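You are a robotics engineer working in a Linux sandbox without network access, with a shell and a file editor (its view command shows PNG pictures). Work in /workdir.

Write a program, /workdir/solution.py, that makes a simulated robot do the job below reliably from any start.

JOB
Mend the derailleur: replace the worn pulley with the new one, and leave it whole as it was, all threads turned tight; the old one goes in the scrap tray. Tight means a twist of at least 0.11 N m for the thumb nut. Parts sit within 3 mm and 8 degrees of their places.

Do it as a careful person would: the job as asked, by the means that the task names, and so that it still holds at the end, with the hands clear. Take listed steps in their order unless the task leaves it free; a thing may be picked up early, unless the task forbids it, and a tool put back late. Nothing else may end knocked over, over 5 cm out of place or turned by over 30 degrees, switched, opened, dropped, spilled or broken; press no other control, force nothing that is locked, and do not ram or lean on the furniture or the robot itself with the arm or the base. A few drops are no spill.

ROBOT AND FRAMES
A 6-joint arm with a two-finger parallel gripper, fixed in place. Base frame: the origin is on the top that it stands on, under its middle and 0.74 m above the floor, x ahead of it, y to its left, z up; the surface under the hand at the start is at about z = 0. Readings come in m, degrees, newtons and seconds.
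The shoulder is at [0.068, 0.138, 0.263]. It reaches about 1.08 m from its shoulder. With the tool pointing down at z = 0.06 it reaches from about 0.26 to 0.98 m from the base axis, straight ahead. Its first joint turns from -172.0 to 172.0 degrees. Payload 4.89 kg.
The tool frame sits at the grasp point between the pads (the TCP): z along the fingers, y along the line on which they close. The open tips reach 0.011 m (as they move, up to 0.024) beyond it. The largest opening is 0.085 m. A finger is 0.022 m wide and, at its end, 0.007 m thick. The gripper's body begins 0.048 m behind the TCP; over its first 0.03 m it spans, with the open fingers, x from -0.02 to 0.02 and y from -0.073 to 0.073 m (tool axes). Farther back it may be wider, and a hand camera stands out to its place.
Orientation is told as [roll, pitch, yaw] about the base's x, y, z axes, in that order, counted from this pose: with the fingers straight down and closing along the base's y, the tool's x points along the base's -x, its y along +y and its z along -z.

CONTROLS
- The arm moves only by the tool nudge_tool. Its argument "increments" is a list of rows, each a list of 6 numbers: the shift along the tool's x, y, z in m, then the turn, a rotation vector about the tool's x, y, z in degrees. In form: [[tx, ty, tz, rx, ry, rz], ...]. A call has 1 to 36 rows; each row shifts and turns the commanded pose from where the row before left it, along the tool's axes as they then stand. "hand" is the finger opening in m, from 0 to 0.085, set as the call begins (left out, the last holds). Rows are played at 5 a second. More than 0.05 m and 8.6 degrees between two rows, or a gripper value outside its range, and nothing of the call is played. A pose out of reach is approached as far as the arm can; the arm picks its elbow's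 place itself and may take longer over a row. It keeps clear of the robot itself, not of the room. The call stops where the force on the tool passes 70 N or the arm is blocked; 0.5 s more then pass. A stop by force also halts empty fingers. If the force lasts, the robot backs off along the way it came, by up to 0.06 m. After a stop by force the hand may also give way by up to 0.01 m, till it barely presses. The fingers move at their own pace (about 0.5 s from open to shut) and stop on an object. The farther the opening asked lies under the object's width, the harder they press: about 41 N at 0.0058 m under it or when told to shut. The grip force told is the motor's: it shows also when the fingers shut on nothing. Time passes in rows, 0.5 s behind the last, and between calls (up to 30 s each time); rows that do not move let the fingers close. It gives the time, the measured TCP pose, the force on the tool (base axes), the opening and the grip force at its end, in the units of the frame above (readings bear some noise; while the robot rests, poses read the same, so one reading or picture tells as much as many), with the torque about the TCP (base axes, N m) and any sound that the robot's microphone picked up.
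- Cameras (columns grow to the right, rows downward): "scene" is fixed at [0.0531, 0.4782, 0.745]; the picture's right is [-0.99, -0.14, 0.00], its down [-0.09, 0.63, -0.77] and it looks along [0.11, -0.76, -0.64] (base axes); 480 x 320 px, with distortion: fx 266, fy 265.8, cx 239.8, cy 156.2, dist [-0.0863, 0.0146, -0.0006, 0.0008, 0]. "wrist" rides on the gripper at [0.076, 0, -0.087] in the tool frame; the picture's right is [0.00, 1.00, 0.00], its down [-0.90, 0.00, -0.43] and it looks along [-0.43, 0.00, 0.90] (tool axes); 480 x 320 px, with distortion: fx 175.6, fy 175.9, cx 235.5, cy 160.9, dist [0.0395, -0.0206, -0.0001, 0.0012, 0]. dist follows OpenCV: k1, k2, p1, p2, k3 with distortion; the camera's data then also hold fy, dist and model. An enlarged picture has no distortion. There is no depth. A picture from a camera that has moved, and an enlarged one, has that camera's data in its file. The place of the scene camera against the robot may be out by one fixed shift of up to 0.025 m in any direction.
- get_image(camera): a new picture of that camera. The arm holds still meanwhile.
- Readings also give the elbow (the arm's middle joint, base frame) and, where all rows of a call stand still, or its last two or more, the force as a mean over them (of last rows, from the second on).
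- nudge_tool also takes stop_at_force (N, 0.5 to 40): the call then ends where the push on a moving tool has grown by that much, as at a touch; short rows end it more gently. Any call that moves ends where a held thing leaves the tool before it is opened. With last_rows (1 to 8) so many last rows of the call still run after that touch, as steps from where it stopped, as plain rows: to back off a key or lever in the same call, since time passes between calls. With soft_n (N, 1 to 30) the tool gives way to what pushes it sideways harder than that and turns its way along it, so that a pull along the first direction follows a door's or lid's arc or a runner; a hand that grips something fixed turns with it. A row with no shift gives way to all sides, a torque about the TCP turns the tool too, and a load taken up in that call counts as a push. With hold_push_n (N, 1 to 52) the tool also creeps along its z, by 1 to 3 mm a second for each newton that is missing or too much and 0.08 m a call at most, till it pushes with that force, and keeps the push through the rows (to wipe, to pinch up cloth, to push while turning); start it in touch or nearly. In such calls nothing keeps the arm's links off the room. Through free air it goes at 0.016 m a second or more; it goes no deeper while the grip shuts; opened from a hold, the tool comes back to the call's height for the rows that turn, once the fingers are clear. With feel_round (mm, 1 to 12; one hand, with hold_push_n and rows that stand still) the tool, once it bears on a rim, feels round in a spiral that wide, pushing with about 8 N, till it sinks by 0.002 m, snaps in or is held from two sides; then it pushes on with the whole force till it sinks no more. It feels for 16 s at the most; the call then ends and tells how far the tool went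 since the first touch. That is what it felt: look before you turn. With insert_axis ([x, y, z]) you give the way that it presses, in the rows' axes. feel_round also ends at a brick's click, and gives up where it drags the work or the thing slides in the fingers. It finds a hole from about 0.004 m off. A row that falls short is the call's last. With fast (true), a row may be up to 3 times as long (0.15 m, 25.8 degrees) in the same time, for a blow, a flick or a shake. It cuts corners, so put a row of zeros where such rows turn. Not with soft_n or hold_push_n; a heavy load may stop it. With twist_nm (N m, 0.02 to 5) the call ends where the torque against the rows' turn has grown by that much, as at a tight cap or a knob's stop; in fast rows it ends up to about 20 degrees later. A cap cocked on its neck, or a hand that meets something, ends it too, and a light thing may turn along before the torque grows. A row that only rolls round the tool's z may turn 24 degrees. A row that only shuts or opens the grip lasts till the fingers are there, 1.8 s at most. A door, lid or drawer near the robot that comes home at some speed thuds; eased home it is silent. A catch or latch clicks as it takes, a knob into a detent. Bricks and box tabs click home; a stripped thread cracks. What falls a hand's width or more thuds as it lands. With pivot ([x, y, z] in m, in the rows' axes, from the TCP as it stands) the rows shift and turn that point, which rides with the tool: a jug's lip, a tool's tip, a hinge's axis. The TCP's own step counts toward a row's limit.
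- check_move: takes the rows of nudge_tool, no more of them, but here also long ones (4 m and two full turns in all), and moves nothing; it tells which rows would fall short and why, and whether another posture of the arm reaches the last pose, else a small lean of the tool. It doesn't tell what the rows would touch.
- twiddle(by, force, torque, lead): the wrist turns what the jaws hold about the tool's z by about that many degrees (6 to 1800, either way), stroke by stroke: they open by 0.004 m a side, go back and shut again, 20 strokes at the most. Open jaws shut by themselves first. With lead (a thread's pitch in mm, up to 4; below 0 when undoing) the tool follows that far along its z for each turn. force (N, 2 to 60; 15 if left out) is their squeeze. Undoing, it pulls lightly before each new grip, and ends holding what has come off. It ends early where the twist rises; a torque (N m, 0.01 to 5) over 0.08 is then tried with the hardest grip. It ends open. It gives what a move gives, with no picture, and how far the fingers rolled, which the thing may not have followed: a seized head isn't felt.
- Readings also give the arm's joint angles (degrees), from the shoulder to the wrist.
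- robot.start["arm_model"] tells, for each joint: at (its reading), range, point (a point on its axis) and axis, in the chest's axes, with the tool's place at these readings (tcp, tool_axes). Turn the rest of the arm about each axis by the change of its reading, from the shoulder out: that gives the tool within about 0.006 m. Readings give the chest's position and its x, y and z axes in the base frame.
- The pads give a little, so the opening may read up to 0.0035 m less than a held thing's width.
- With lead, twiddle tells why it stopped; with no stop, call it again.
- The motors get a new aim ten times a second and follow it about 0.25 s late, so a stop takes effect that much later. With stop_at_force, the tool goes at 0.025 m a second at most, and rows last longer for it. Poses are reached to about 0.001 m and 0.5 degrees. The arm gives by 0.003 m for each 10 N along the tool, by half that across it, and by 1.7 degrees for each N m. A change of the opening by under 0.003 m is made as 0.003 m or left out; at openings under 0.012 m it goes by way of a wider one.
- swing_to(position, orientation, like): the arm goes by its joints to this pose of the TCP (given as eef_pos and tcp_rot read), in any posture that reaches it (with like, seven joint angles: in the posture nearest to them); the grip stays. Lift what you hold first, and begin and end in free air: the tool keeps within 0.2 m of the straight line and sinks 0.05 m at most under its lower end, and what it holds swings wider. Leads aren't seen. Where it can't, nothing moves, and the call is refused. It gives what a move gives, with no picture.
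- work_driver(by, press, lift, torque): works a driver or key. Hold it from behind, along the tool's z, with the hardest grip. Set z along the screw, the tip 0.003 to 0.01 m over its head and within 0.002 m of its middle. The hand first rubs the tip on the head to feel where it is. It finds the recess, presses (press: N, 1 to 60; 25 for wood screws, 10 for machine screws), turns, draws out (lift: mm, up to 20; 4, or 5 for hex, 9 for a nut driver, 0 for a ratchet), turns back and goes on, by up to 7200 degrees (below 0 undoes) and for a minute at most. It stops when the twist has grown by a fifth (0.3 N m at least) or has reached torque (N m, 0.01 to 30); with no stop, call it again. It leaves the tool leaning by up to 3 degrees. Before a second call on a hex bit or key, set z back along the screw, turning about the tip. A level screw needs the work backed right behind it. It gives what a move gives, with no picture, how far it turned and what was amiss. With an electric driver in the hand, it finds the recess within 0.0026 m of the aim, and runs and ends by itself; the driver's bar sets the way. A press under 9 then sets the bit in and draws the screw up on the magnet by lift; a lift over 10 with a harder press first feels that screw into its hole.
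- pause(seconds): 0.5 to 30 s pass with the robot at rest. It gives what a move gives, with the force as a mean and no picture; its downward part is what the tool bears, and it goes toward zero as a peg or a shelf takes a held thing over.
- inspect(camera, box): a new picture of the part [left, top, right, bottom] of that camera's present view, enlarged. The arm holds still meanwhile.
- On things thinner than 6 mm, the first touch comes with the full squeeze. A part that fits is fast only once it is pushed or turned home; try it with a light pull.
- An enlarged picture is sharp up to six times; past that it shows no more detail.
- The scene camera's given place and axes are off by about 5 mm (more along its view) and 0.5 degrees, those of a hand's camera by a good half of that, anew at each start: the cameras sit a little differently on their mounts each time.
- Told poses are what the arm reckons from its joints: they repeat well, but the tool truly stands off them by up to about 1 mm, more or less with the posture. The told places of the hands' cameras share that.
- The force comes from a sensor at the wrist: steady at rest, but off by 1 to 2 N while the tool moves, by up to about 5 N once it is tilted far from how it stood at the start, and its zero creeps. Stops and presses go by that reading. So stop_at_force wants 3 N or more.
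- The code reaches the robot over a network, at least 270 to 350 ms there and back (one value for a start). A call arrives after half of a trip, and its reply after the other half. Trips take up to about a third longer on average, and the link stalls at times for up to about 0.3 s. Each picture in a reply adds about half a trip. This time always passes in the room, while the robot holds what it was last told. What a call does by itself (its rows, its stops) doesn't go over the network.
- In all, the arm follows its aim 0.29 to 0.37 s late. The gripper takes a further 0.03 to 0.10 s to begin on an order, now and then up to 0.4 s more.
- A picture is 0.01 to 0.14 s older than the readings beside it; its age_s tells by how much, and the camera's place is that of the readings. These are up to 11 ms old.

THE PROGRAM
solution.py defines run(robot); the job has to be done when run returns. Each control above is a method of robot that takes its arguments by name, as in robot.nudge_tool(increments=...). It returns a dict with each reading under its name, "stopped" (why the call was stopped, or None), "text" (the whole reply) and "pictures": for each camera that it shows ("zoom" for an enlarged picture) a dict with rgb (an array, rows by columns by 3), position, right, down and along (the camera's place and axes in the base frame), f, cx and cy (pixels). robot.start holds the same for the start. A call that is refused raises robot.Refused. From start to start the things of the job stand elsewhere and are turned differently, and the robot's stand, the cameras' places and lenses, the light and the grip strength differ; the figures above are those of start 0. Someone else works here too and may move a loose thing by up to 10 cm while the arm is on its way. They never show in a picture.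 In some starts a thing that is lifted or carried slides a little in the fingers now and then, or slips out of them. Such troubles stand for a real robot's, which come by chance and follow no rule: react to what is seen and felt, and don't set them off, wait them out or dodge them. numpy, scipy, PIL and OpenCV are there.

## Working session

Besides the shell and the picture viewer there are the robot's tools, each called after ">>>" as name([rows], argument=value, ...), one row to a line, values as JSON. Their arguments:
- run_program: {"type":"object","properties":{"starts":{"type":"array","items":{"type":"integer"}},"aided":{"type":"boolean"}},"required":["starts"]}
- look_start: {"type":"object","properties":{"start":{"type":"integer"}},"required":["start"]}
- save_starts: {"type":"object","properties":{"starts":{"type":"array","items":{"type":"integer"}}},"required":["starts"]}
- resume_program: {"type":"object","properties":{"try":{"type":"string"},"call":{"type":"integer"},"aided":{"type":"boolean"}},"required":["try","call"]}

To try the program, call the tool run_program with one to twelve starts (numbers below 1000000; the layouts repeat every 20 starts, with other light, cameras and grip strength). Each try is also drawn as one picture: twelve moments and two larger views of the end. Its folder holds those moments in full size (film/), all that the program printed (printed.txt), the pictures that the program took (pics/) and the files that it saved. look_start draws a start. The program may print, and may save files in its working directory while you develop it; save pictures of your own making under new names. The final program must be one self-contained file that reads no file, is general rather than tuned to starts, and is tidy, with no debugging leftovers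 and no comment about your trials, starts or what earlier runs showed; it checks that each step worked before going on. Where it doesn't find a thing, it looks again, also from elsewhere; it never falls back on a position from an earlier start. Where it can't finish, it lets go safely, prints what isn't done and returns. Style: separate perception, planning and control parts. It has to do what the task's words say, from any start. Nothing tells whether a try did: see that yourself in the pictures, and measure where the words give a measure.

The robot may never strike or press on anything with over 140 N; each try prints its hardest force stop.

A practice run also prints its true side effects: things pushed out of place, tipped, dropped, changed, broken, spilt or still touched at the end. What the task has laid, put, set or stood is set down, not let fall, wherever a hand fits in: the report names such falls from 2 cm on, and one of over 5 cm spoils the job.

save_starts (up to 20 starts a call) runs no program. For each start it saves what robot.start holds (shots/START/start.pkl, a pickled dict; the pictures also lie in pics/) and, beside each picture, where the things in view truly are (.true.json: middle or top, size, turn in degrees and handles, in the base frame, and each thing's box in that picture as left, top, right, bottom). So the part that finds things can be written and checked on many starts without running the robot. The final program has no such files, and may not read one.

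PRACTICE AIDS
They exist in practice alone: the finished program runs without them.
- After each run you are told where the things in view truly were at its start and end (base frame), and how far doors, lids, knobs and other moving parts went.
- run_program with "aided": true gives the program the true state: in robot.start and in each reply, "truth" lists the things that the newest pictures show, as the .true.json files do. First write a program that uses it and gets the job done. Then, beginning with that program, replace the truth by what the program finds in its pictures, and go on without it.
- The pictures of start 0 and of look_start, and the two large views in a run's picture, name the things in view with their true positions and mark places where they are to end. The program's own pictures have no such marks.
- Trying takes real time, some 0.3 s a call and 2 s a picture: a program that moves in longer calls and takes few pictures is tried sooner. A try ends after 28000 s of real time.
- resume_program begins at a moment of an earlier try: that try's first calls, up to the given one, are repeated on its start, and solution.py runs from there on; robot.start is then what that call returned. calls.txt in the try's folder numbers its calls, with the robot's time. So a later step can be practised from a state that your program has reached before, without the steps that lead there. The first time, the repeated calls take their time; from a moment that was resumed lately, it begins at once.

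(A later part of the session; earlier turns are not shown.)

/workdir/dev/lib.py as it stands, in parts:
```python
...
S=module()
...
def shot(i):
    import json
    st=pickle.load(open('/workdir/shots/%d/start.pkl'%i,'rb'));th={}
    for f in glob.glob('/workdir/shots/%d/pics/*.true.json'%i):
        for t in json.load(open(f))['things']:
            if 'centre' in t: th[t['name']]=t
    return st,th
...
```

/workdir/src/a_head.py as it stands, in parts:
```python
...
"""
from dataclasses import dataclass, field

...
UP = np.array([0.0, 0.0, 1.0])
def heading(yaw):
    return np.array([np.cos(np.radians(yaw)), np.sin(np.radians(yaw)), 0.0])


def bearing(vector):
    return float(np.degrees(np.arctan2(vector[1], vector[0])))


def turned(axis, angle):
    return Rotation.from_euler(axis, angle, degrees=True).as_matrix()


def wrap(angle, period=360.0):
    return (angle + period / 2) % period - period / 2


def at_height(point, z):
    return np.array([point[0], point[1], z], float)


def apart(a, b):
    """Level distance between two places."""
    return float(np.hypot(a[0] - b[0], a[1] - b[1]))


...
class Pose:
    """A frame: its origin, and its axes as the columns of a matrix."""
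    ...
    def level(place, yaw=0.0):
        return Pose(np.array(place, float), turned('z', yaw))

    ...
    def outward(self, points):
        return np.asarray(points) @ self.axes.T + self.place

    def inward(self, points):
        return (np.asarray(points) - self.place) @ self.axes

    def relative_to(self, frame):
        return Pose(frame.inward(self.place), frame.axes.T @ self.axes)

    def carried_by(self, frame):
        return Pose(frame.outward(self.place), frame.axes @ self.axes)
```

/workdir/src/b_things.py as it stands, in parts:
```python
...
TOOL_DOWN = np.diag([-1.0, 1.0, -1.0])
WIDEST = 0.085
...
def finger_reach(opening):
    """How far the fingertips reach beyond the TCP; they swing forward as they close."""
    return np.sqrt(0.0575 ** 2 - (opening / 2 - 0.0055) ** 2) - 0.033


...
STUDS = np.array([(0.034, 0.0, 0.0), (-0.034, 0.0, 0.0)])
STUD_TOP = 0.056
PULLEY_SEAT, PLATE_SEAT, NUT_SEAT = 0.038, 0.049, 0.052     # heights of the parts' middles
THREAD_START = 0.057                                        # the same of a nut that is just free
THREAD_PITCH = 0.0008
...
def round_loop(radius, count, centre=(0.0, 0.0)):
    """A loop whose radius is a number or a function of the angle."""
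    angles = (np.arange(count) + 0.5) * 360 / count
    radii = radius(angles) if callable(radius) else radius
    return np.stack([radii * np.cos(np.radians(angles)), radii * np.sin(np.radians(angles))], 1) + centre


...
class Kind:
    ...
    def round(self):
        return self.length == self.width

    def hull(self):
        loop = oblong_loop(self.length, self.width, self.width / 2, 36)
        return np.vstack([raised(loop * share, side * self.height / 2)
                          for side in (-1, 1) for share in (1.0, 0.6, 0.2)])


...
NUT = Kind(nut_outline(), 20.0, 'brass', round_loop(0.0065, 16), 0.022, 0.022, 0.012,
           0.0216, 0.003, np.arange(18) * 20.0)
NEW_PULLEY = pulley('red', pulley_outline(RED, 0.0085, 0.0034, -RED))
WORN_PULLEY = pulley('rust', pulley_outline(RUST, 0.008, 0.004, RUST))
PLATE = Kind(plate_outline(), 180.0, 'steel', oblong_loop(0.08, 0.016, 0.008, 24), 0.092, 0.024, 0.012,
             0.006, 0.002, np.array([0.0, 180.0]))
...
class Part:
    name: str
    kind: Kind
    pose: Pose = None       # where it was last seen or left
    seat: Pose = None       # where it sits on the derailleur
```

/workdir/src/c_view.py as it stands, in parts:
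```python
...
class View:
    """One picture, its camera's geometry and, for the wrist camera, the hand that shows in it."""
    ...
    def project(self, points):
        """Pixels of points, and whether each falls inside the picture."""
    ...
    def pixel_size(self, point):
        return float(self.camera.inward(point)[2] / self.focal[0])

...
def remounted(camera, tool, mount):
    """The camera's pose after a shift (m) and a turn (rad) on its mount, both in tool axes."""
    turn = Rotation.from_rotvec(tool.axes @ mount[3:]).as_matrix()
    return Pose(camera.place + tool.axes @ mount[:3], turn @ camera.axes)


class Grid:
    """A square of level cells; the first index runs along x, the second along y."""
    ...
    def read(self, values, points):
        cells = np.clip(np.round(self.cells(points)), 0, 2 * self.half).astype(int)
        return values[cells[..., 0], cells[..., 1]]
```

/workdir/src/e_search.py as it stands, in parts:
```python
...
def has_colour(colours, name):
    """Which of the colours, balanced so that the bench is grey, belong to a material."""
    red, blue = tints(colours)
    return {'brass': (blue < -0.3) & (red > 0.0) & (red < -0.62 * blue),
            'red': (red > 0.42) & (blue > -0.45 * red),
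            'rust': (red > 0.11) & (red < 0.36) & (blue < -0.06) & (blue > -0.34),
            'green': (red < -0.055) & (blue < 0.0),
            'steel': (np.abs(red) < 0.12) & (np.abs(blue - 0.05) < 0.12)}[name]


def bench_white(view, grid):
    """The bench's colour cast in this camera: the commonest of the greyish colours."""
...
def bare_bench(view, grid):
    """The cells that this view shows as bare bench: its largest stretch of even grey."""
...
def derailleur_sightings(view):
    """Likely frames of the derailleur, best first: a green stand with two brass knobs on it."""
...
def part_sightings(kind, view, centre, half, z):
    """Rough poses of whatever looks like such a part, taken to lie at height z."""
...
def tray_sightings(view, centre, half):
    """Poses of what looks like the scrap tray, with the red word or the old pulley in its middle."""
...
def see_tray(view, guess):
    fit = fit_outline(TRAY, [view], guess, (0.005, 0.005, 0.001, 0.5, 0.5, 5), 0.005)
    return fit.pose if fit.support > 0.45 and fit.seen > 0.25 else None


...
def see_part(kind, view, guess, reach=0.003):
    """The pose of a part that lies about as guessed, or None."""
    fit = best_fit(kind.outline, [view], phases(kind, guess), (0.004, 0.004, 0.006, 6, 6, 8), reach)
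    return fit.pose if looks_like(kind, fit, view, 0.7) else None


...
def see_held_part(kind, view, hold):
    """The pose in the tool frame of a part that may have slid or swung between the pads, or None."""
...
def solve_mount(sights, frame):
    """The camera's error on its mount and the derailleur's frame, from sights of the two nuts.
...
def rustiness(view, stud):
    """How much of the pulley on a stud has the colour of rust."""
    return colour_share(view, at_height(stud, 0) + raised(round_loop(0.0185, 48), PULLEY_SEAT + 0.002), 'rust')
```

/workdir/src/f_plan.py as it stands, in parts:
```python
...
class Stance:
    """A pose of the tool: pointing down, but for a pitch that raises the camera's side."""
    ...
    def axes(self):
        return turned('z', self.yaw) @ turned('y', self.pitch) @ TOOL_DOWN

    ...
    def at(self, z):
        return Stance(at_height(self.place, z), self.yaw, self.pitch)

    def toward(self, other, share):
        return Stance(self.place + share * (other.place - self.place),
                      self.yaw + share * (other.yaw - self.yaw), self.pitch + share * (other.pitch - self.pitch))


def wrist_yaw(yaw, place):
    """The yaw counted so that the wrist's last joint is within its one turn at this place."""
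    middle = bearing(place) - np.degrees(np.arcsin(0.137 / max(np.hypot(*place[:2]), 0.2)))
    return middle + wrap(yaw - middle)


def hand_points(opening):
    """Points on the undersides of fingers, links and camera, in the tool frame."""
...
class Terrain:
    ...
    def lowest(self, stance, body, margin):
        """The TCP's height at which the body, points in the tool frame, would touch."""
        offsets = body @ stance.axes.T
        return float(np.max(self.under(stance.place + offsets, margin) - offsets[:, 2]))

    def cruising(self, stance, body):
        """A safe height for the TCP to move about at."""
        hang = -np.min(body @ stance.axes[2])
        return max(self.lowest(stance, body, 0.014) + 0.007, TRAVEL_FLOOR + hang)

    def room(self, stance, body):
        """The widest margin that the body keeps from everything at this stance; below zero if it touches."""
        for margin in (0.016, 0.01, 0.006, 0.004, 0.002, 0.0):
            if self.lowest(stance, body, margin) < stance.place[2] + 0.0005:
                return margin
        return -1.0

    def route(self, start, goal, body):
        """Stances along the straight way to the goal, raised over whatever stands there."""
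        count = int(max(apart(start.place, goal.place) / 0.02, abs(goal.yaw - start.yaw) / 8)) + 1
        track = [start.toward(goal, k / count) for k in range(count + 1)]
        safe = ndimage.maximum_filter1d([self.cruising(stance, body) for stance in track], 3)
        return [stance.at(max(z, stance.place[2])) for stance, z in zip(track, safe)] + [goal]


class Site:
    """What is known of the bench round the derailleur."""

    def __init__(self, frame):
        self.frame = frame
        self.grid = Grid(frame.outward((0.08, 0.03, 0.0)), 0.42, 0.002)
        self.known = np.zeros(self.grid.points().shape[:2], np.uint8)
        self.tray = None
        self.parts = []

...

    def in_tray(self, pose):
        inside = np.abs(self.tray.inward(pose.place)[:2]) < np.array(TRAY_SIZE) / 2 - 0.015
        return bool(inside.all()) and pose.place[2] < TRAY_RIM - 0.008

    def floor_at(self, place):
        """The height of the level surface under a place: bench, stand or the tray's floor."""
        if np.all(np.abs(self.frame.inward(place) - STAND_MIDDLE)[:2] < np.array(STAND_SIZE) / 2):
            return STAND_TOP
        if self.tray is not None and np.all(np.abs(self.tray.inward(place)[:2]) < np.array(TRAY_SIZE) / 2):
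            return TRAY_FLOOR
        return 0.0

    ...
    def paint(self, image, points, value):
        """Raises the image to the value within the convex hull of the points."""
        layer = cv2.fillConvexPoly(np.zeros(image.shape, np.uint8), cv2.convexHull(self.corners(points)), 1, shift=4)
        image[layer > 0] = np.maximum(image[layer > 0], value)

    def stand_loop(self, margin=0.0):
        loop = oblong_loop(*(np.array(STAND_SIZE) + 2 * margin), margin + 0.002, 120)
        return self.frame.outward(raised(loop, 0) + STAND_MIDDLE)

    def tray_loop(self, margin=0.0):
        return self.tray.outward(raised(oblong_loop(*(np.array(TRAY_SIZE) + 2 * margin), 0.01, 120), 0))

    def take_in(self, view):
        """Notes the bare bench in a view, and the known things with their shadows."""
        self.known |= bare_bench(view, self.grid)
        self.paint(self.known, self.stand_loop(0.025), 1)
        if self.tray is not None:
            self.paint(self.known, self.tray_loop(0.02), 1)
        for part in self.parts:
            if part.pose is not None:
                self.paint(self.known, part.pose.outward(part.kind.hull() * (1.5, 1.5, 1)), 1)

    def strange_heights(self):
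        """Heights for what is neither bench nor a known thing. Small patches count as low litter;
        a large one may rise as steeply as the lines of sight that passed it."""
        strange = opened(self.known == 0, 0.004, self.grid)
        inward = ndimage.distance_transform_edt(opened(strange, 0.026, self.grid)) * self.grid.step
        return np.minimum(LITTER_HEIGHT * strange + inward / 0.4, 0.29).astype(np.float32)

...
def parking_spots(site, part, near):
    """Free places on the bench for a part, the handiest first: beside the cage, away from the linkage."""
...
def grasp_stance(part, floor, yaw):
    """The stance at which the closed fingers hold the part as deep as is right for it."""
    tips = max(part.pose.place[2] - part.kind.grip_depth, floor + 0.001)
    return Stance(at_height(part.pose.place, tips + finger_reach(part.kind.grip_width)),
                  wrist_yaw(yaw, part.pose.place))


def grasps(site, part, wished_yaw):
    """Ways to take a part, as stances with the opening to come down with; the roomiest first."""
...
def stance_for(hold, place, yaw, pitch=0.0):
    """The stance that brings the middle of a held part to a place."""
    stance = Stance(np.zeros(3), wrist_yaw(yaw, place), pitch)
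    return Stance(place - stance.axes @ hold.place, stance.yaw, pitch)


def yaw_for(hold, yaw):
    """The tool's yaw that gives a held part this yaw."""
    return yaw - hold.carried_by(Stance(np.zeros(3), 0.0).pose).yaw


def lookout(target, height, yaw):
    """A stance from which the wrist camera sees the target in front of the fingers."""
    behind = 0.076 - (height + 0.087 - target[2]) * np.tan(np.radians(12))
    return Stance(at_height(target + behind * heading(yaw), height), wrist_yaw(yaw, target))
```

```bash
cd /workdir && cat > src/g_control.py <<'EOF'
# ======================================================================================
# Control
# ======================================================================================

class Trouble(Exception):
    """Something stands in the way of the step at hand."""


class LetGo(Exception):
    """The part is out of the hand but not where it belongs, and has to be taken again."""


STILL = [0.0] * 6


def stepped(pose, row):
    return Pose(pose.outward(row[:3]), pose.axes @ Rotation.from_rotvec(row[3:], degrees=True).as_matrix())


class Arm:
    """Moves the tool by increments and keeps account of the pose that it has been told."""

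    def __init__(self, robot):
        self.robot, self.reading = robot, robot.start
        self.aim = self.tool
        self.yaw = wrist_yaw(self.reading['tcp_rot'][2], self.aim.place)
        self.carried_width = None

    @property
    def tool(self):
        turn = Rotation.from_euler('xyz', self.reading['tcp_rot'], degrees=True).as_matrix()
        return Pose(np.array(self.reading['eef_pos'], float), turn @ TOOL_DOWN)

    @property
    def stance(self):
        return Stance(self.aim.place, self.yaw, float(np.degrees(np.arcsin(self.aim.axes[2, 0]))))

    @property
    def opening(self):
        return float(np.clip(self.reading['width'], 0, WIDEST))

    @property
    def force(self):
        return np.array(self.reading.get('mean force', self.reading['wrist_force']), float)

    @property
    def torque(self):
        return float(self.reading['wrist_torque'][2])

    def rows(self, stances, step, turn):
        """Rows through the stances. They are rounded as the robot rounds them, so no error builds up."""
        rows, aim, last = [], self.aim, self.stance
        for stance in stances:
            count = int(max(np.linalg.norm(stance.place - last.place) / step,
                            np.hypot(stance.yaw - last.yaw, stance.pitch - last.pitch) / turn) - 1e-6) + 1
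            for k in range(1, count + 1):
                change = last.toward(stance, k / count).pose.relative_to(aim)
                row = [*np.round(change.place, 4), *np.round(Rotation.from_matrix(change.axes).as_rotvec(degrees=True), 1)]
                if any(row):
                    rows.append([float(value) for value in row])
                    aim = stepped(aim, row)
            last = stance
        return rows

    def can_follow(self, stances):
        rows = self.rows(stances, 0.2, 45)
        return len(rows) <= 36 and 'would fall short' not in self.robot.check_move(increments=rows or [STILL])

    def aim_at(self, pose):
        self.yaw += wrap(bearing(pose.axes[:, 1]) - 90 - self.yaw)
        self.aim = pose

    def play(self, rows, **options):
        """Plays rows and tells whether a touch ended them. Any other stop raises."""
        start = self.aim.place
        self.reading = self.robot.nudge_tool(increments=rows, **options)
        for row in rows:
            self.aim_at(stepped(self.aim, row))
        stopped = self.reading['stopped'] or ''
        short = any(key.startswith('out of reach') for key in self.reading)
        touched = 'as much as was asked' in stopped
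        if touched:
            line = self.aim.place - start
            share = np.clip((self.tool.place - start) @ line / max(line @ line, 1e-12), 0, 1)
            self.aim = Pose(start + share * line, self.aim.axes)
        elif stopped or short:
            self.aim_at(self.tool)
        if 'left the tool' in stopped or self.opening < (self.carried_width or 0) - 0.004:
            if self.carried_width:
                self.carried_width = None
                raise LetGo('it slipped out of the fingers')
        elif short:
            raise Trouble('a pose is out of reach')
        elif stopped and not touched:
            raise Trouble('the arm was ' + stopped)
        return touched

    def follow(self, stances, step=0.04, **options):
        rows = self.rows(stances, step, 8) or [STILL]
        return any(self.play(rows[k:k + 36], **options) for k in range(0, len(rows), 36))

    def settle(self, place):
        """Takes up the level error that the joints' friction leaves."""
        for _ in range(3):
            error = at_height(place - self.tool.place, 0)
            if np.linalg.norm(error) < 0.0004:
                break
            self.follow([Stance(self.aim.place + 0.8 * error, self.yaw, self.stance.pitch)])

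    def feel_to(self, z, force, step=0.002):
        """Goes straight up or down to a height, and tells whether it met something on the way."""
        return self.follow([self.stance.at(z)], step, stop_at_force=force)

    def give_way(self, free_force):
        """Shifts the way that the tool is being pushed sideways."""
        shift = np.clip(at_height(self.force - free_force, 0) * 0.0002, -0.0015, 0.0015)
        self.follow([Stance(self.aim.place + shift, self.yaw, self.stance.pitch)])

    def grip(self, opening):
        self.play([STILL, STILL], hand=float(np.clip(opening, 0, WIDEST)))

    def stroke(self, yaw, opening, z=None, pull=0.0):
        """Sets the fingers, then the height, turns to a yaw, and may end with a pull upward."""
        count = max(1, int(np.ceil(abs(yaw - self.yaw) / 23.9)))
        rows = [STILL]
        if z is not None and abs(z - self.aim.place[2]) > 0.0004:
            rows.append([0.0, 0.0, round(float(self.aim.place[2] - z), 4), 0.0, 0.0, 0.0])
        rows += [[0.0] * 5 + [round(float(self.yaw - yaw) / count, 1)]] * count
        if pull:
            rows += [[0.0, 0.0, -pull, 0.0, 0.0, 0.0], STILL, STILL]
        self.play(rows, hand=opening)

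    def mean_torque(self, count):
        torques = [self.torque]
        for _ in range(count - 1):
            self.play([STILL])
            torques.append(self.torque)
        return float(np.mean(torques))


class Eye:
    """The wrist camera, with what has been learnt of its mount and its colour cast."""

    def __init__(self, robot, arm):
        self.robot, self.arm = robot, arm
        self.mount, self.white = np.zeros(6), np.ones(3)
        self.blank = View(robot.start['pictures']['wrist'])
        self.on_tool = self.blank.camera.relative_to(arm.tool)

    def view(self, picture):
        return View(picture, self.arm.tool, self.arm.opening, self.mount, self.white)

    def wide(self):
        return self.view(self.robot.get_image(camera='wrist')['pictures']['wrist'])

    def balanced(self, centre):
        """A wide view, from which the colour cast is taken anew."""
        picture = self.robot.get_image(camera='wrist')['pictures']['wrist']
        self.white = bench_white(View(picture, self.arm.tool, self.arm.opening), Grid(centre, 0.3, 0.005))
        return self.view(picture)

    def enlarged(self, place, radius):
        """The enlarged picture that shows at least this radius round a place."""
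        tool = self.arm.tool
        self.blank.camera = remounted(self.on_tool.carried_by(tool), tool, self.mount)
        size = np.array(self.blank.rgb.shape[1::-1])
        half = size * np.clip(radius / max(self.blank.pixel_size(place), 1e-6) / size[1], 1 / 12, 1 / 2)
        middle = np.clip(self.blank.project(place)[0], half, size - half)
        box = [int(round(edge)) for edge in (*(middle - half), *(middle + half))]
        return self.robot.inspect(camera='wrist', box=box)['pictures']['zoom']

    def close(self, place, radius):
        return self.view(self.enlarged(place, radius))


EOF
cat > src/h_job.py <<'EOF'
SURVEY_HEIGHT = 0.35        # of the TCP, over everything that stands on the bench
TRIES = 5
STROKE = 36.0               # the fingers keep clear of the plate's rib this far to either side
NUT_OPEN, NUT_LIGHT, NUT_FIRM = 0.029, 0.018, 0.0136
TIGHT, TIGHT_ENOUGH = 0.165, 0.13       # N m, aimed at and accepted


class Job:
    def __init__(self, robot):
        self.robot = robot
        self.arm = Arm(robot)
        self.eye = Eye(robot, self.arm)
        self.site = None
        self.nuts = [Part('the first thumb nut', NUT, stud=0), Part('the second thumb nut', NUT, stud=1)]
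        self.plate = Part('the cage plate', PLATE)
        self.worn = Part('the worn pulley', WORN_PULLEY)
        self.new = Part('the new pulley', NEW_PULLEY)
        self.held = self.hold = None        # the part in the hand, and its pose in the tool frame

    def steps(self):
        """What is to be done, as pairs of words and action."""
        def move(part, put):
            return lambda: self.move(part, put)

        return [('find the derailleur', self.find_derailleur),
                ('find the new pulley and the scrap tray', self.survey),
                ('measure the derailleur', self.measure_derailleur),
                *((f'take off {part.name}', move(part, self.park)) for part in (*self.nuts, self.plate)),
                ('check where the scrap tray is', self.find_tray),
                ('lay the worn pulley in the scrap tray', move(self.worn, self.scrap)),
                ('fit the new pulley', move(self.new, self.mount)),
                ('put the cage plate back', move(self.plate, self.mount)),
                *((f'put back and tighten {nut.name}', move(nut, self.mount)) for nut in self.nuts[::-1]),
                ('check the scrap tray', self.check_scrap)]

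    # ---- Getting about ----

    def body(self, opening=0.0):
        """The undersides of the hand, at its present opening and at another, and of what it holds."""
        points = [hand_points(self.arm.opening), hand_points(max(opening, self.arm.opening))]
        if self.held:
            points.append(self.hold.outward(self.held.kind.hull()))
        return np.vstack(points)

    def terrain(self):
        return self.site.terrain(without=self.held)

    def above(self, stance, opening=0.0):
        """The stance, raised to a safe height if it is lower."""
        return stance.at(max(stance.place[2], self.terrain().cruising(stance, self.body(opening))))

    def rise(self):
        self.arm.follow([self.above(self.arm.stance)], 0.015)

    def travel(self, goal, opening=None):
        """Goes to a stance in free air, as low as is safe, and tells whether the arm could."""
        start = self.arm.stance
        if self.site is None:
            routes = [[start.at(goal.place[2]), goal]]
        else:
            terrain, body = self.terrain(), self.body(opening or 0.0)
            routes = (terrain.route(start, goal, body, floor) for floor in (0.0, 0.11, 0.2))
        for route in routes:
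            if self.arm.can_follow(route[:1] + route[1:-2:3] + route[-2:]):
                self.arm.follow(route, **({} if opening is None else {'hand': opening}))
                return True
        return False

    def overlook(self, target, height):
        """Brings the camera over a place, and tells whether the arm could."""
        for yaw in (self.arm.yaw, bearing(target), bearing(target) - 60, bearing(target) + 60):
            stance = lookout(target, height, yaw)
            if self.travel(self.above(stance, WIDEST) if self.site else stance, None if self.held else WIDEST):
                return True
        return False

    def lookouts(self, place):
        """Places and heights to search from: near a place at first, then all over the site."""
        spread = ((0.0, 0.08), (0.2, 0.05), (0.1, 0.22), (0.1, -0.08), (-0.12, 0.12), (0.33, 0.0))
        return ([(place, 0.14), (place, 0.25)]
                + [(self.site.frame.outward((*offset, 0.0)), 0.27) for offset in spread])

    # ---- Finding things ----

    def find_derailleur(self):
        """Follows up what the first pictures show, else sweeps the bench, till the two nuts are made out."""
        leads = []
        for name, tool in (('scene', None), ('wrist', self.arm.tool)):
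            picture = self.robot.start['pictures'][name]
            white = bench_white(View(picture, tool, self.arm.opening), Grid((0, 0), 0.9, 0.01))
            leads += derailleur_sightings(View(picture, tool, self.arm.opening, white=white))
        leads = [frame for _, frame in sorted(leads, key=lambda lead: -lead[0])][:1] + [
            Pose.level(0.55 * heading(yaw), yaw) for yaw in (0, -50, 50, -100, 100, -25, 25)]
        self.arm.follow([self.arm.stance.at(max(SURVEY_HEIGHT, self.arm.stance.place[2]))], hand=WIDEST)
        followed = []
        while leads:
            lead = leads.pop(0)
            if not (self.travel(lookout(lead.place, SURVEY_HEIGHT, lead.yaw)) or self.overlook(lead.place, SURVEY_HEIGHT)):
                continue
            followed.append(lead)
            view = self.eye.balanced(lead.place)
            for _, frame in derailleur_sightings(view)[:2]:
                if apart(frame.place, lead.place) < 0.06:
                    frame = self.see_nuts(frame)
                    if frame is not None:
                        self.site = Site(frame, [*self.nuts, self.plate, self.worn, self.new])
                        self.site.note_bench(view)
                        return
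                elif len(followed) < 14 and all(apart(frame.place, old.place) > 0.04 for old in followed):
                    leads.insert(0, frame)
                    break
        raise Trouble('no derailleur is in sight')

    def see_nuts(self, frame):
        """The derailleur's frame as its two nuts give it, or None if they are not there."""
        view, places = self.eye.close(at_height(frame.place, NUT_SEAT), 0.06), []
        for stud in STUDS:
            poses = (see_part(NUT, view, rough)
                     for rough in part_sightings(NUT, view, frame.outward(stud), 0.025, NUT_SEAT))
            places += [pose.place for pose in poses if pose is not None][:1]
        if len(places) < 2 or abs(apart(*places) - apart(*STUDS)) > 0.005:
            return None
        return Pose.level(at_height(np.mean(places, 0), 0), bearing(places[0] - places[1]))

    def survey(self):
        """Maps the bench from high up and notes the new pulley and the scrap tray."""
        site = self.site
        for count, offset in enumerate(((0.18, 0.03), (0.05, 0.12), (0.15, -0.08), (0.33, 0.05), (-0.1, 0.1))):
            target = site.frame.outward((*offset, 0.0))
            if self.overlook(target, SURVEY_HEIGHT):
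                view = self.eye.wide()
                site.note_bench(view)
                site.tray = self.sight_tray(view, target) or site.tray
                self.new.pose = next(iter(self.sight_part(self.new, view, target)), self.new.pose)
            if count and site.tray is not None and self.new.pose is not None:
                site.note_things()
                return
        raise Trouble('the scrap tray is not in sight' if site.tray is None else 'the new pulley is not in sight')

    def measure_derailleur(self):
        """Looks at the nuts from several sides, which also gives the camera's error on its mount,
        and tells the worn pulley by its rust."""
        site, sights, rust = self.site, [], np.zeros(2)
        place = at_height(site.frame.place, 0.11)
        middle = wrist_yaw(site.frame.yaw, place)
        self.travel(self.above(Stance(place + 0.04 * UP, middle)))
        stances = [self.above(Stance(place, middle + turn)) for turn in range(60, -121, -30)]
        stances = [stance for stance in stances if self.arm.can_follow([stance])]
        for stance in stances[::max(1, (len(stances) - 1) // 2)]:
            if not self.travel(stance):
                continue
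            for number in (0, 1):
                guess = Pose.level(at_height(site.studs[number], NUT_SEAT))
                picture = self.eye.enlarged(guess.place, 0.028)
                view = self.eye.view(picture)
                for rough in part_sightings(NUT, view, guess.place, 0.02, NUT_SEAT)[:1]:
                    pose = see_part(NUT, view, rough)
                    if pose is not None:
                        sights.append((number, view.tool, View(picture).camera, view.camera.inward(pose.place)))
                        rust[number] += rustiness(view, pose.place)
            if len(sights) >= 2:
                self.eye.mount, frame = solve_mount(sights, site.frame)
                site.place_derailleur(frame)
        if len(sights) < 3 or len({sight[0] for sight in sights}) < 2:
            raise Trouble('the thumb nuts are not to be made out')
        if rust.max() < 0.2 or rust.min() > rust.max() / 2:
            raise Trouble('it does not show which pulley is worn')
        self.worn.stud = self.new.stud = int(np.argmax(rust))
        sound = Part('the sound pulley', WORN_PULLEY, stud=1 - self.worn.stud)
        site.parts.append(sound)
        for part in (*self.nuts, self.plate, self.worn, sound):
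            part.pose = site.seat(part)

    def sight_tray(self, view, centre):
        poses = (see_tray(view, rough) for rough in tray_sightings(view, centre, 0.3)
                 if self.site.on_bench(rough.place, 0.09))
        return next((pose for pose in poses if pose is not None), None)

    def sight_part(self, part, view, centre):
        """Rough poses that the part may have: on the bench, not printed on something, and not a twin's."""
        return [pose for pose in part_sightings(part.kind, view, centre, 0.3, 0.012)
                if self.site.on_bench(pose.place, part.kind.length / 2 + 0.02)
                and not self.site.hides_twin(part, pose, view.camera.place)]

    def find_tray(self):
        for target, height in self.lookouts(self.site.tray.place):
            if self.overlook(target, height):
                tray = self.sight_tray(self.eye.wide(), target)
                if tray is not None:
                    self.site.tray = tray
                    return
        raise Trouble('the scrap tray is not to be found')

    def spot(self, part, guess):
        """Looks closely at where the part is thought to be, and gives its pose or None."""
        kind = part.kind
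        radius = 0.55 * kind.length + 0.01
        view = self.eye.close(guess.place, radius)
        pose = see_part(kind, view, guess)
        if pose is None:
            roughs = [rough for rough in part_sightings(kind, view, guess.place, radius, guess.place[2])
                      if not self.site.hides_twin(part, rough, view.camera.place)][:2]
            poses = (see(kind, view, rough) for see in (see_part, see_fallen_part) for rough in roughs)
            pose = next((pose for pose in poses if pose is not None), None)
        if pose is None or self.site.hides_twin(part, pose, view.camera.place):
            return None
        return self.site.at_rest(part, pose, view.camera.place)

    def search(self, part):
        """Finds a part that is not where it was."""
        last = part.pose
        for target, height in self.lookouts(at_height(last.place, 0.0)):
            if not self.overlook(target, height):
                continue
            roughs = self.sight_part(part, self.eye.wide(), target)
            for rough in sorted(roughs, key=lambda pose: apart(pose.place, last.place))[:3]:
                for _ in range(2):
                    pose = self.spot(part, rough) if self.overlook(rough.place, 0.1) else None
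                    if pose is not None:
                        part.pose = pose
                        return
                    rough = next((other for other in self.sight_part(part, self.eye.wide(), rough.place)
                                  if apart(other.place, rough.place) < 0.05), None)
                    if rough is None:
                        break
        raise Trouble(f'{part.name} is not to be found')

    def locate(self, part):
        pose = self.spot(part, part.pose)
        if pose is None:
            self.search(part)
        else:
            part.pose = pose

    def see_hold(self):
        """Measures how the part sits between the pads, and tells whether it could be made out."""
        part = self.held
        view = self.eye.close(self.arm.tool.outward(self.hold.place), 0.5 * part.kind.length + 0.008)
        hold = see_held_part(part.kind, view, self.hold)
        self.hold = hold or self.hold
        return hold is not None

    # ---- Taking and letting go ----

    def move(self, part, put):
        """Takes a part and puts it away; if it gets out of the hand, it is found and taken again."""
        for _ in range(TRIES):
            try:
                self.take(part)
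                put(part)
                return
            except LetGo as mishap:
                print(f'{part.name}: {mishap}')
                if self.held:
                    part.pose = self.hold.carried_by(self.arm.tool)
                    self.held = None
                    self.rise()
                    self.search(part)
        raise Trouble(f'{part.name} would not go where it belongs')

    def choose_grasp(self, part):
        if part.kind is NUT and self.site.on_stud(part.pose):
            return grasp_stance(part, 0.0, self.stroke_range(part.pose.place)[0]), NUT_OPEN
        for stance, opening in grasps(self.site, part, self.arm.yaw)[:24]:
            if self.arm.can_follow([self.arm.stance.at(0.12), stance.at(0.12), stance]):
                return stance, opening
        raise Trouble(f'there is no room to grip {part.name}')

    def take(self, part):
        """Looks at the part from just above, grips it and lifts it clear."""
        for _ in range(2 * TRIES):
            stance, opening = self.choose_grasp(part)
            if not self.travel(self.above(stance, opening), opening):
                raise Trouble(f'{part.name} is out of reach')
            expected, looked_from = part.pose, self.arm.stance
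            self.locate(part)
            stance, opening = self.choose_grasp(part)
            if (apart(part.pose.place, expected.place) < 0.012 and abs(stance.yaw - self.arm.yaw) < 25
                    and apart(self.arm.stance.place, looked_from.place) < 0.001
                    and self.grip(part, stance, opening) and self.loosen(part)):
                return
        raise Trouble(f'{part.name} could not be taken')

    def grip(self, part, stance, opening):
        arm, kind = self.arm, part.kind
        clear = self.terrain().lowest(stance, hand_points(opening), 0.01) + 0.003
        arm.follow([stance.at(arm.stance.place[2]), stance.at(max(clear, stance.place[2]))], 0.01, hand=opening)
        arm.settle(stance.place)
        arm.feel_to(stance.place[2], 6)
        self.free_force = arm.force
        if arm.tool.place[2] < stance.place[2] + 0.003:
            arm.grip(kind.grip_width - 0.008)
            if abs(arm.opening - kind.grip_width) < 0.003:
                self.held, self.hold = part, part.pose.relative_to(arm.tool)
                self.see_hold()
                return True
            arm.grip(opening)
        self.rise()
        return False

    def loosen(self, part):
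        """Gets the gripped part off whatever it is on, or lets go of it."""
        if part.kind is NUT and self.site.on_stud(part.pose):
            free = self.wind_off(part)
        else:
            free = self.lift()
        if not free:
            self.release()
        return free

    def lift(self):
        """Draws the held part straight up, or goes back down if it holds fast."""
        arm = self.arm
        low, clear = arm.stance.place[2], self.above(arm.stance).place[2]
        arm.carried_width = arm.opening
        for _ in range(2):
            if not arm.feel_to(clear, 9, 0.003):
                return True
            arm.feel_to(low, 9)
            arm.give_way(self.free_force)
        arm.carried_width = None
        return False

    def release(self):
        """Opens the fingers where they are and draws them up."""
        part, self.arm.carried_width = self.held, None
        part.pose = self.hold.carried_by(self.arm.tool)
        self.held = None
        self.arm.grip(max(self.arm.opening, part.kind.grip_width) + 0.011)
        self.rise()

    # ---- Putting down ----

    def set_down(self, part, place, yaw):
        """Lowers the held part onto a level place till it bears, and tells whether it was left there."""
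        arm = self.arm
        stance = stance_for(self.hold, at_height(place, 0.0), yaw)
        touch = self.terrain().lowest(stance, self.body(), 0.0)
        if not (arm.can_follow([arm.stance.at(0.12), stance.at(0.12), stance.at(touch)])
                and self.travel(self.above(stance))):
            return False
        self.see_hold()
        touch = self.terrain().lowest(arm.stance, self.body(), 0.0)
        if arm.feel_to(touch + 0.005, 4, 0.005) or arm.feel_to(touch - 0.002, 4, 0.0012):
            if arm.tool.place[2] > touch + 0.006:
                self.rise()
                return False
        self.release()
        self.locate(part)
        return True

    def park(self, part):
        """Leaves the held part on a free place of the bench."""
        refused = []
        yaw = self.arm.yaw
        if part.kind is PLATE:
            yaw += wrap(yaw_for(self.hold, self.site.frame.yaw) - yaw, 180)
        for spot in parking_spots(self.site, part, self.arm.stance.place):
            if len(refused) < 12 and all(apart(spot, other) > 0.035 for other in refused):
                if self.set_down(part, spot, yaw):
                    return
                refused.append(spot)
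        raise Trouble(f'there is no free place for {part.name}')

    def scrap(self, part):
        """Lays the held pulley in the middle of the tray, the fingers opening along its length."""
        for _ in range(3):
            tray = self.site.tray
            yaws = sorted((wrist_yaw(tray.yaw + turn, tray.place) for turn in (90, -90)),
                          key=lambda yaw: abs(yaw - self.arm.yaw))
            if any(self.set_down(part, tray.place, yaw) for yaw in yaws[:1]):
                self.find_tray()
                if not self.site.in_tray(part.pose):
                    raise LetGo('it does not lie in the tray')
                return
            self.find_tray()
        raise Trouble('the pulley cannot be laid in the tray')

    def check_scrap(self):
        self.find_tray()
        self.locate(self.worn)
        if not self.site.in_tray(self.worn.pose):
            self.move(self.worn, self.scrap)

    # ---- Fitting ----

    def mounting_yaw(self, part, seat):
        if part.kind is NUT:
            return self.stroke_range(seat.place)[1]
        terrain, body = self.terrain(), hand_points(part.kind.grip_width + 0.011)
        if part.kind is PLATE:
            yaws = yaw_for(self.hold, seat.yaw) + np.array([0, 180])
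        else:
            yaws = seat.yaw + np.array([0, -15, 15, 180, -30, 30])
        for yaw in yaws:
            stance = stance_for(self.hold, seat.place, yaw)
            if ((part.kind is PLATE or terrain.room(stance, body) > 0)
                    and self.arm.can_follow([self.arm.stance.at(0.12), stance.at(0.12), stance])):
                return stance.yaw
        raise Trouble(f'there is no room to fit {part.name}')

    def mount(self, part):
        """Puts the held part on its stud or studs, tightens a nut, and checks how it sits."""
        seat = self.site.seat(part)
        yaw = self.mounting_yaw(part, seat)
        if not self.travel(self.above(stance_for(self.hold, seat.place, yaw))):
            raise Trouble('the derailleur is out of reach')
        for offset in ((0, 0), (0, 0), (0.001, 0), (-0.001, 0), (0, 0.001), (0, -0.001)):
            if not self.see_hold() or self.hold.carried_by(self.arm.stance.pose).tilt > 4:
                break
            if part.kind is PLATE:
                yaw += wrap(yaw_for(self.hold, seat.yaw) - yaw, 180)
            if self.insert(part, seat.place + (*offset, 0), yaw):
                if part.kind is NUT:
                    self.wind_on()
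                self.release()
                self.locate(part)
                if not self.site.sits_home(part):
                    raise LetGo('it does not sit home')
                return
        self.park(part)
        raise LetGo('it was put down for a better grip')

    def insert(self, part, place, yaw):
        """Lowers the held part over the stud, and draws it up again if it does not go on."""
        arm = self.arm
        rest = THREAD_START if part.kind is NUT else place[2]
        over = stance_for(self.hold, at_height(place, STUD_TOP + part.kind.height / 2 + 0.002), yaw)
        home = stance_for(self.hold, at_height(place, rest), yaw).place[2]
        arm.follow([over.at(arm.stance.place[2]), over], 0.005)
        arm.settle(over.place)
        self.free_force = arm.force
        for _ in range(3):
            before = arm.tool.place[2]
            arm.feel_to(home - 0.0018, 6)
            if arm.tool.place[2] < home + 0.0015 or arm.tool.place[2] > before - 0.001:
                break
            arm.give_way(self.free_force)
        self.see_hold()
        if self.hold.carried_by(arm.tool).place[2] < rest + 0.002:
            return True
        arm.feel_to(self.above(arm.stance).place[2], 15, 0.003)
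        return False

    # ---- Turning the nuts ----

    def stroke_range(self, place):
        """The least and greatest yaw between which the hand can turn a nut at this stud."""
        place = at_height(place, NUT_SEAT - NUT.grip_depth + finger_reach(NUT.grip_width))
        for flip in (0, 180):
            middle = Stance(place, wrist_yaw(self.site.frame.yaw + flip, place))
            way = [self.arm.stance.at(0.12), middle.at(0.12), middle]
            ends = [next((middle.yaw + side * (turn - 4) for turn in np.arange(STROKE + 4, 0, -6)
                          if self.arm.can_follow(way + [Stance(place, middle.yaw + side * turn)])), None)
                    for side in (-1, 1)]
            if None not in ends and ends[1] - ends[0] >= 30:
                return ends
        raise Trouble('the hand cannot turn at this nut')

    def wind_off(self, nut):
        """Undoes the gripped nut stroke by stroke till a light pull lifts it, and tells whether it came."""
        arm, site = self.arm, self.site
        low, high = self.stroke_range(nut.pose.place)
        site.studs[site.nearest_stud(nut.pose.place)] = at_height(self.hold.carried_by(arm.tool).place, 0)
        height, stuck = nut.pose.place[2], 0
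        grip_height = arm.stance.place[2] - height
        for _ in range(int(10 * 360 / (high - low))):
            nearly = height > THREAD_START - 0.001
            arm.stroke(high, NUT_FIRM, pull=0.003 * nearly)
            stuck = stuck + 1 if abs(arm.torque) > 0.1 else 0
            if stuck > 5:
                raise Trouble(f'{nut.name} does not turn')
            height = min(height + THREAD_PITCH * (high - low) / 360 * (not stuck), THREAD_START)
            if nearly and arm.force[2] > self.free_force[2] - 2.5 and self.lift():
                return True
            arm.stroke(low, NUT_OPEN, height + grip_height)
            self.free_force = arm.force
        return False

    def wind_on(self):
        """Runs the nut down with a light grip, which slips before the thread can suffer, then tightens it."""
        arm = self.arm
        low, high = self.stroke_range(arm.stance.place)
        arm.carried_width = None
        height, idle = THREAD_START, [0.0]
        for _ in range(int(10 * 360 / (high - low))):
            arm.stroke(low, NUT_LIGHT)
            bears = arm.torque - np.mean(idle) > 0.06
            height = max(height - THREAD_PITCH * (high - low) / 360, NUT_SEAT)
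            z = height - NUT.grip_depth + finger_reach(NUT.grip_width)
            arm.stroke(high, NUT_OPEN, z)
            idle.append(arm.torque)
            if bears:
                if self.tighten(low, np.mean(idle)):
                    self.hold = Pose.level(at_height(arm.tool.place, NUT_SEAT)).relative_to(arm.tool)
                    return
                arm.stroke(high, NUT_OPEN, z)
        self.release()
        raise LetGo('it does not draw tight')

    def tighten(self, low, idle):
        """Turns on in small steps with the hardest grip, and tells whether the twist became tight."""
        twists = []
        while self.arm.yaw > low + 3:
            self.arm.stroke(max(self.arm.yaw - 5, low), NUT_FIRM)
            twists.append(self.arm.mean_torque(4) - idle)
            if twists[-1] > TIGHT:
                return True
        return np.mean(twists[-3:]) > TIGHT_ENOUGH

    # ---- Ending ----

    def withdraw(self):
        """Leaves nothing in the hand, and takes the hand up and away."""
        if self.held and self.site.on_stud(self.hold.carried_by(self.arm.tool)):
            self.release()
        if self.held:
            self.park(self.held)
        if self.site is not None:
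            self.rise()
            self.arm.follow([self.arm.stance.at(max(self.arm.stance.place[2], 0.2))], hand=WIDEST)


def run(robot):
    job = Job(robot)
    steps = job.steps()
    try:
        while steps:
            steps[0][1]()
            steps.pop(0)
        print('The derailleur is mended.')
    except (Trouble, LetGo, robot.Refused) as trouble:
        print(f'Stopped: {trouble}. Not done: ' + '; '.join(words for words, _ in steps) + '.')
    try:
        job.withdraw()
    except (Trouble, LetGo, robot.Refused) as trouble:
        print(f'The hand could not be withdrawn: {trouble}.')
EOF
python - <<'EOF'
import re
def sub(f,a,b):
    s=open('/workdir/src/'+f).read();assert a in s,(f,a);open('/workdir/src/'+f,'w').write(s.replace(a,b))
sub('b_things.py',"    seat: Pose = None       # where it sits on the derailleur\n","    stud: int = None        # the stud that it belongs on; the plate goes on both\n")
sub('e_search.py',"'brass': (blue < -0.3)","'brass': (blue < -0.23)")
sub('a_head.py',"from dataclasses import dataclass, field","from dataclasses import dataclass")
sub('f_plan.py','''    def route(self, start, goal, body):
        """Stances along the straight way to the goal, raised over whatever stands there."""''','''    def route(self, start, goal, body, floor):
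        """Stances along the straight way to the goal, raised over whatever stands there."""''')
sub('f_plan.py',"stance.at(max(z, stance.place[2]))","stance.at(max(z, stance.place[2], floor))")
s=open('/workdir/src/f_plan.py').read()
a=s.index('    def __init__(self, frame):');b=s.index('    def in_tray')
s=s[:a]+'''    def __init__(self, frame, parts):
        self.place_derailleur(frame)
        self.grid = Grid(frame.outward((0.08, 0.03, 0.0)), 0.42, 0.002)
        self.known = np.zeros(self.grid.points().shape[:2], np.uint8)
        self.tray, self.parts = None, parts

    def place_derailleur(self, frame):
        self.frame, self.studs = frame, frame.outward(STUDS)

    def seat(self, part):
        """The pose that a part has on the derailleur."""
        if part.kind is PLATE:
            return Pose.level(at_height(self.studs.mean(0), PLATE_SEAT), bearing(self.studs[0] - self.studs[1]))
        return Pose.level(at_height(self.studs[part.stud], NUT_SEAT if part.kind is NUT else PULLEY_SEAT),
                          self.frame.yaw)

    def sits_home(self, part):
        seat = self.seat(part)
        return (apart(part.pose.place, seat.place) < 0.002 and part.pose.place[2] < seat.place[2] + 0.0015
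                and part.pose.tilt < 5 and (part.kind.round or abs(wrap(part.pose.yaw - seat.yaw, 180)) < 3))

    def nearest_stud(self, place):
        return int(np.argmin([apart(place, stud) for stud in self.studs]))

    def on_stud(self, pose):
        return (apart(pose.place, self.studs[self.nearest_stud(pose.place)]) < 0.004
                and 0.03 < pose.place[2] < STUD_TOP + 0.005)

    def on_bench(self, place, radius):
        """Whether a fair share of a ring round the place is known bench."""
        return self.grid.read(self.known, round_loop(radius, 36, place[:2])).mean() > 0.3

    def hides_twin(self, part, pose, eye):
        """Whether another part of the same look lies on the line of sight through this pose."""
        sight = (pose.place - eye) / np.linalg.norm(pose.place - eye)
        return any(np.linalg.norm(np.cross(other.pose.place - eye, sight)) < 0.45 * part.kind.width
                   for other in self.parts if other is not part and other.kind is part.kind and other.pose)

    def at_rest(self, part, pose, eye):
        """A seen pose, moved along the line of sight to the exact height of the floor that it lies flat on."""
        if part.kind is PLATE and abs(wrap(pose.yaw - part.pose.yaw)) > 90:
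            pose = Pose(pose.place, pose.axes @ turned('z', 180))
        z = self.floor_at(pose.place) + part.kind.height / 2
        if pose.tilt > 5 or abs(pose.place[2] - z) > 0.003:
            return pose
        return Pose.level(eye + (pose.place - eye) * (eye[2] - z) / (eye[2] - pose.place[2]), pose.yaw)

'''+s[b:]
a=s.index('    def take_in');b=s.index('    def strange_heights')
s=s[:a]+'''    def note_bench(self, view):
        self.known |= bare_bench(view, self.grid)
        self.paint(self.known, self.stand_loop(0.025), 1)

    def note_things(self):
        """Counts the places of the tray and the parts, with their shadows, as bench."""
        self.paint(self.known, self.tray_loop(0.02), 1)
        for part in self.parts:
            if part.pose is not None:
                self.paint(self.known, part.pose.outward(part.kind.hull() * 1.5), 1)

'''+s[b:]
open('/workdir/src/f_plan.py','w').write(s)
EOF
cat > dev/suffix.py <<'EOF'


# ---- DEV ----
import pickle as _pk, traceback as _tb, time as _time
_LOG=[]
class _Rec:
    def __init__(s,r): s._r=r;s.start=r.start;s.Refused=r.Refused;_LOG.append(('start',{},r.start))
    def __getattr__(s,n):
        def f(**k):
            rep=getattr(s._r,n)(**k);_LOG.append((n,k,{a:b for a,b in rep.items() if a not in('text','chest axes','elbow')}));return rep
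        return f
def _fmt(x):
    if isinstance(x,Pose): return 'P%s y%.1f t%.1f'%(np.round(x.place*1e3,1).tolist(),x.yaw,x.tilt)
    if isinstance(x,Stance): return 'S%s y%.1f p%.0f'%(np.round(x.place*1e3,1).tolist(),x.yaw,x.pitch)
    if isinstance(x,Part): return x.name[4:]
    if isinstance(x,np.ndarray): return str(np.round(x*1e3,1).tolist())
    if isinstance(x,(list,tuple)): return '['+', '.join(_fmt(y) for y in x[:4])+']'
    if isinstance(x,(float,np.floating)): return '%.4g'%x
    if callable(x): return x.__name__
    return '' if isinstance(x,View) else str(x)
_TXT=[];_D=[0]
def _wrap(name):
    f=getattr(Job,name)
    def g(s,*a,**k):
        i=len(_TXT);_TXT.append('%s#%d t%.0f %s(%s)'%(' '*_D[0],len(_LOG),s.arm.reading['time_s'],name,', '.join(_fmt(x) for x in a)));_D[0]+=1
        try:
            r=f(s,*a,**k);_TXT[i]+=' -> '+_fmt(r)
            if name=='see_hold': _TXT[i]+=' hold %s world %s F%s w%.4f g%s'%(np.round(s.hold.place*1e3,1).tolist(),_fmt(s.hold.carried_by(s.arm.tool)),s.arm.force.tolist(),s.arm.opening,s.arm.reading['gripper_force'])
            if name=='measure_derailleur': _TXT[i]+=' mount %s %s'%(_fmt(s.eye.mount),_fmt(s.site.frame))
            if name in('survey','find_tray'): _TXT[i]+=' tray '+_fmt(s.site.tray)
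            return r
        except BaseException as e: _TXT[i]+=' !! %r'%e;raise
        finally: _D[0]-=1
    setattr(Job,name,g)
for _n in [n for n in vars(Job) if not n.startswith('_') and n not in('body','terrain','above','steps','rise','stroke_range','locate','loosen','lookouts','overlook','travel','choose_grasp','mounting_yaw','release')]: _wrap(_n)
_run=run
def run(robot):
    t=_time.process_time()
    try: _run(HOOK(_Rec(robot)))
    except BaseException: _TXT.append(_tb.format_exc());print(_tb.format_exc()[-600:])
    finally:
        _TXT.append('cpu %.0f s'%(_time.process_time()-t));_pk.dump(_LOG,open('log.pkl','wb'));open('steps.txt','w').write('\n'.join(_TXT)+'\n')
def HOOK(r): return r
EOF
cat > dev/build.py <<'EOF'
import glob,sys
src=''.join(open(f).read() for f in sorted(glob.glob('/workdir/src/[a-z]_*.py')))
if 'final' not in sys.argv:
    src+=open('/workdir/dev/suffix.py').read()
    for f in sys.argv[1:]: src+=open(f).read()
compile(src,'solution.py','exec');open('/workdir/solution.py','w').write(src);print(src.count('\n'),'lines')
EOF
python dev/build.py && python -m pyflakes solution.py 2>/dev/null | head
cat > /tmp/t14.py <<'EOF'
import sys,time;sys.path.insert(0,'/workdir/dev')
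from lib import *
for i in range(20):
    st,th=shot(i);pl=th['cage plate'];F=S.Pose.level(pl['centre'],pl['yaw']+180);line='%2d'%i
    for cam in('scene','wrist'):
        tl=tool(st['eef_pos'],st['tcp_rot']) if cam=='wrist' else None
        W=S.bench_white(S.View(st['pictures'][cam],tl,.085),S.Grid((0,0),0.9,0.01));v=S.View(st['pictures'][cam],tl,.085,white=W)
        line+=' | '+' '.join('%.2f(%d,%d)'%(s,S.apart(p.place,F.place)*1e3,S.wrap(p.yaw-F.yaw)) for s,p in S.derailleur_sightings(v)[:3])
    print(line)
EOF
python /tmp/t14.py
```

```text
1672 lines
 0 | 1.17(19,0) 0.67(33,-180) 0.34(530,150) | 0.26(1,0) 0.26(51,-180) 0.23(151,0)
 1 | 1.15(11,0) 0.65(50,-180) 0.34(546,157) | 1.11(7,0) 0.61(52,-180)
 2 | 1.18(12,0) 0.68(65,-180) | 1.16(1,0) 0.66(51,-180) 0.59(243,172)
 3 | 1.15(8,0) 0.65(46,-180) | 1.05(1,0) 0.55(51,-180)
 4 | 1.18(14,0) 0.68(66,-180) 0.43(708,142) | 0.33(346,0) 0.33(365,-180) 0.32(36,90)
 5 | 1.12(14,0) 0.62(51,-180) | 1.11(4,0) 0.61(55,-180) 0.37(442,142)
 6 | 1.13(16,0) 0.63(44,-180) 0.28(400,7) | 1.10(1,0) 0.60(51,-180) 0.36(354,0)
 7 | 1.07(1,0) 0.57(51,-180) 0.23(310,172) | 1.12(5,0) 0.62(56,-180)
 8 | 1.10(15,0) 0.60(68,-180) | 1.11(5,0) 0.61(53,-180) 0.33(432,157)
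 9 | 1.12(12,0) 0.62(65,-180) 0.37(668,150) | 0.96(1,0) 0.46(51,-180) 0.29(259,-22)
10 | 1.15(15,0) 0.65(61,-180) 0.44(695,142) | 1.07(1,0) 0.57(51,-180) 0.36(228,157)
11 | 1.17(15,0) 0.67(61,-180) 0.42(319,157) | 1.17(5,0) 0.67(58,-180)
12 | 0.94(14,0) 0.44(66,-180) | 1.26(6,0) 0.76(47,-180) 0.38(285,172)
13 | 1.06(18,0) 0.56(55,-180) 0.22(187,172) | 0.61(2,0) 0.36(54,-180)
14 | 1.10(11,0) 0.60(50,-180) 0.26(548,172) | 1.03(4,0) 0.53(54,-180)
15 | 1.14(24,0) 0.64(72,-180) | 0.69(18,-15) 0.38(58,165)
16 | 1.12(16,0) 0.62(48,-180) 0.37(359,150) | 0.26(7,0) 0.26(50,-180)
17 | 1.16(21,0) 0.66(72,-180) 0.44(784,157) | 1.25(1,0) 0.75(51,-180) 0.57(604,172)
18 | 1.08(15,0) 0.58(39,-180) 0.52(222,-7) | 
19 | 1.20(19,0) 0.70(70,-180) 0.39(656,142) | 1.12(5,0) 0.68(58,-180)
```

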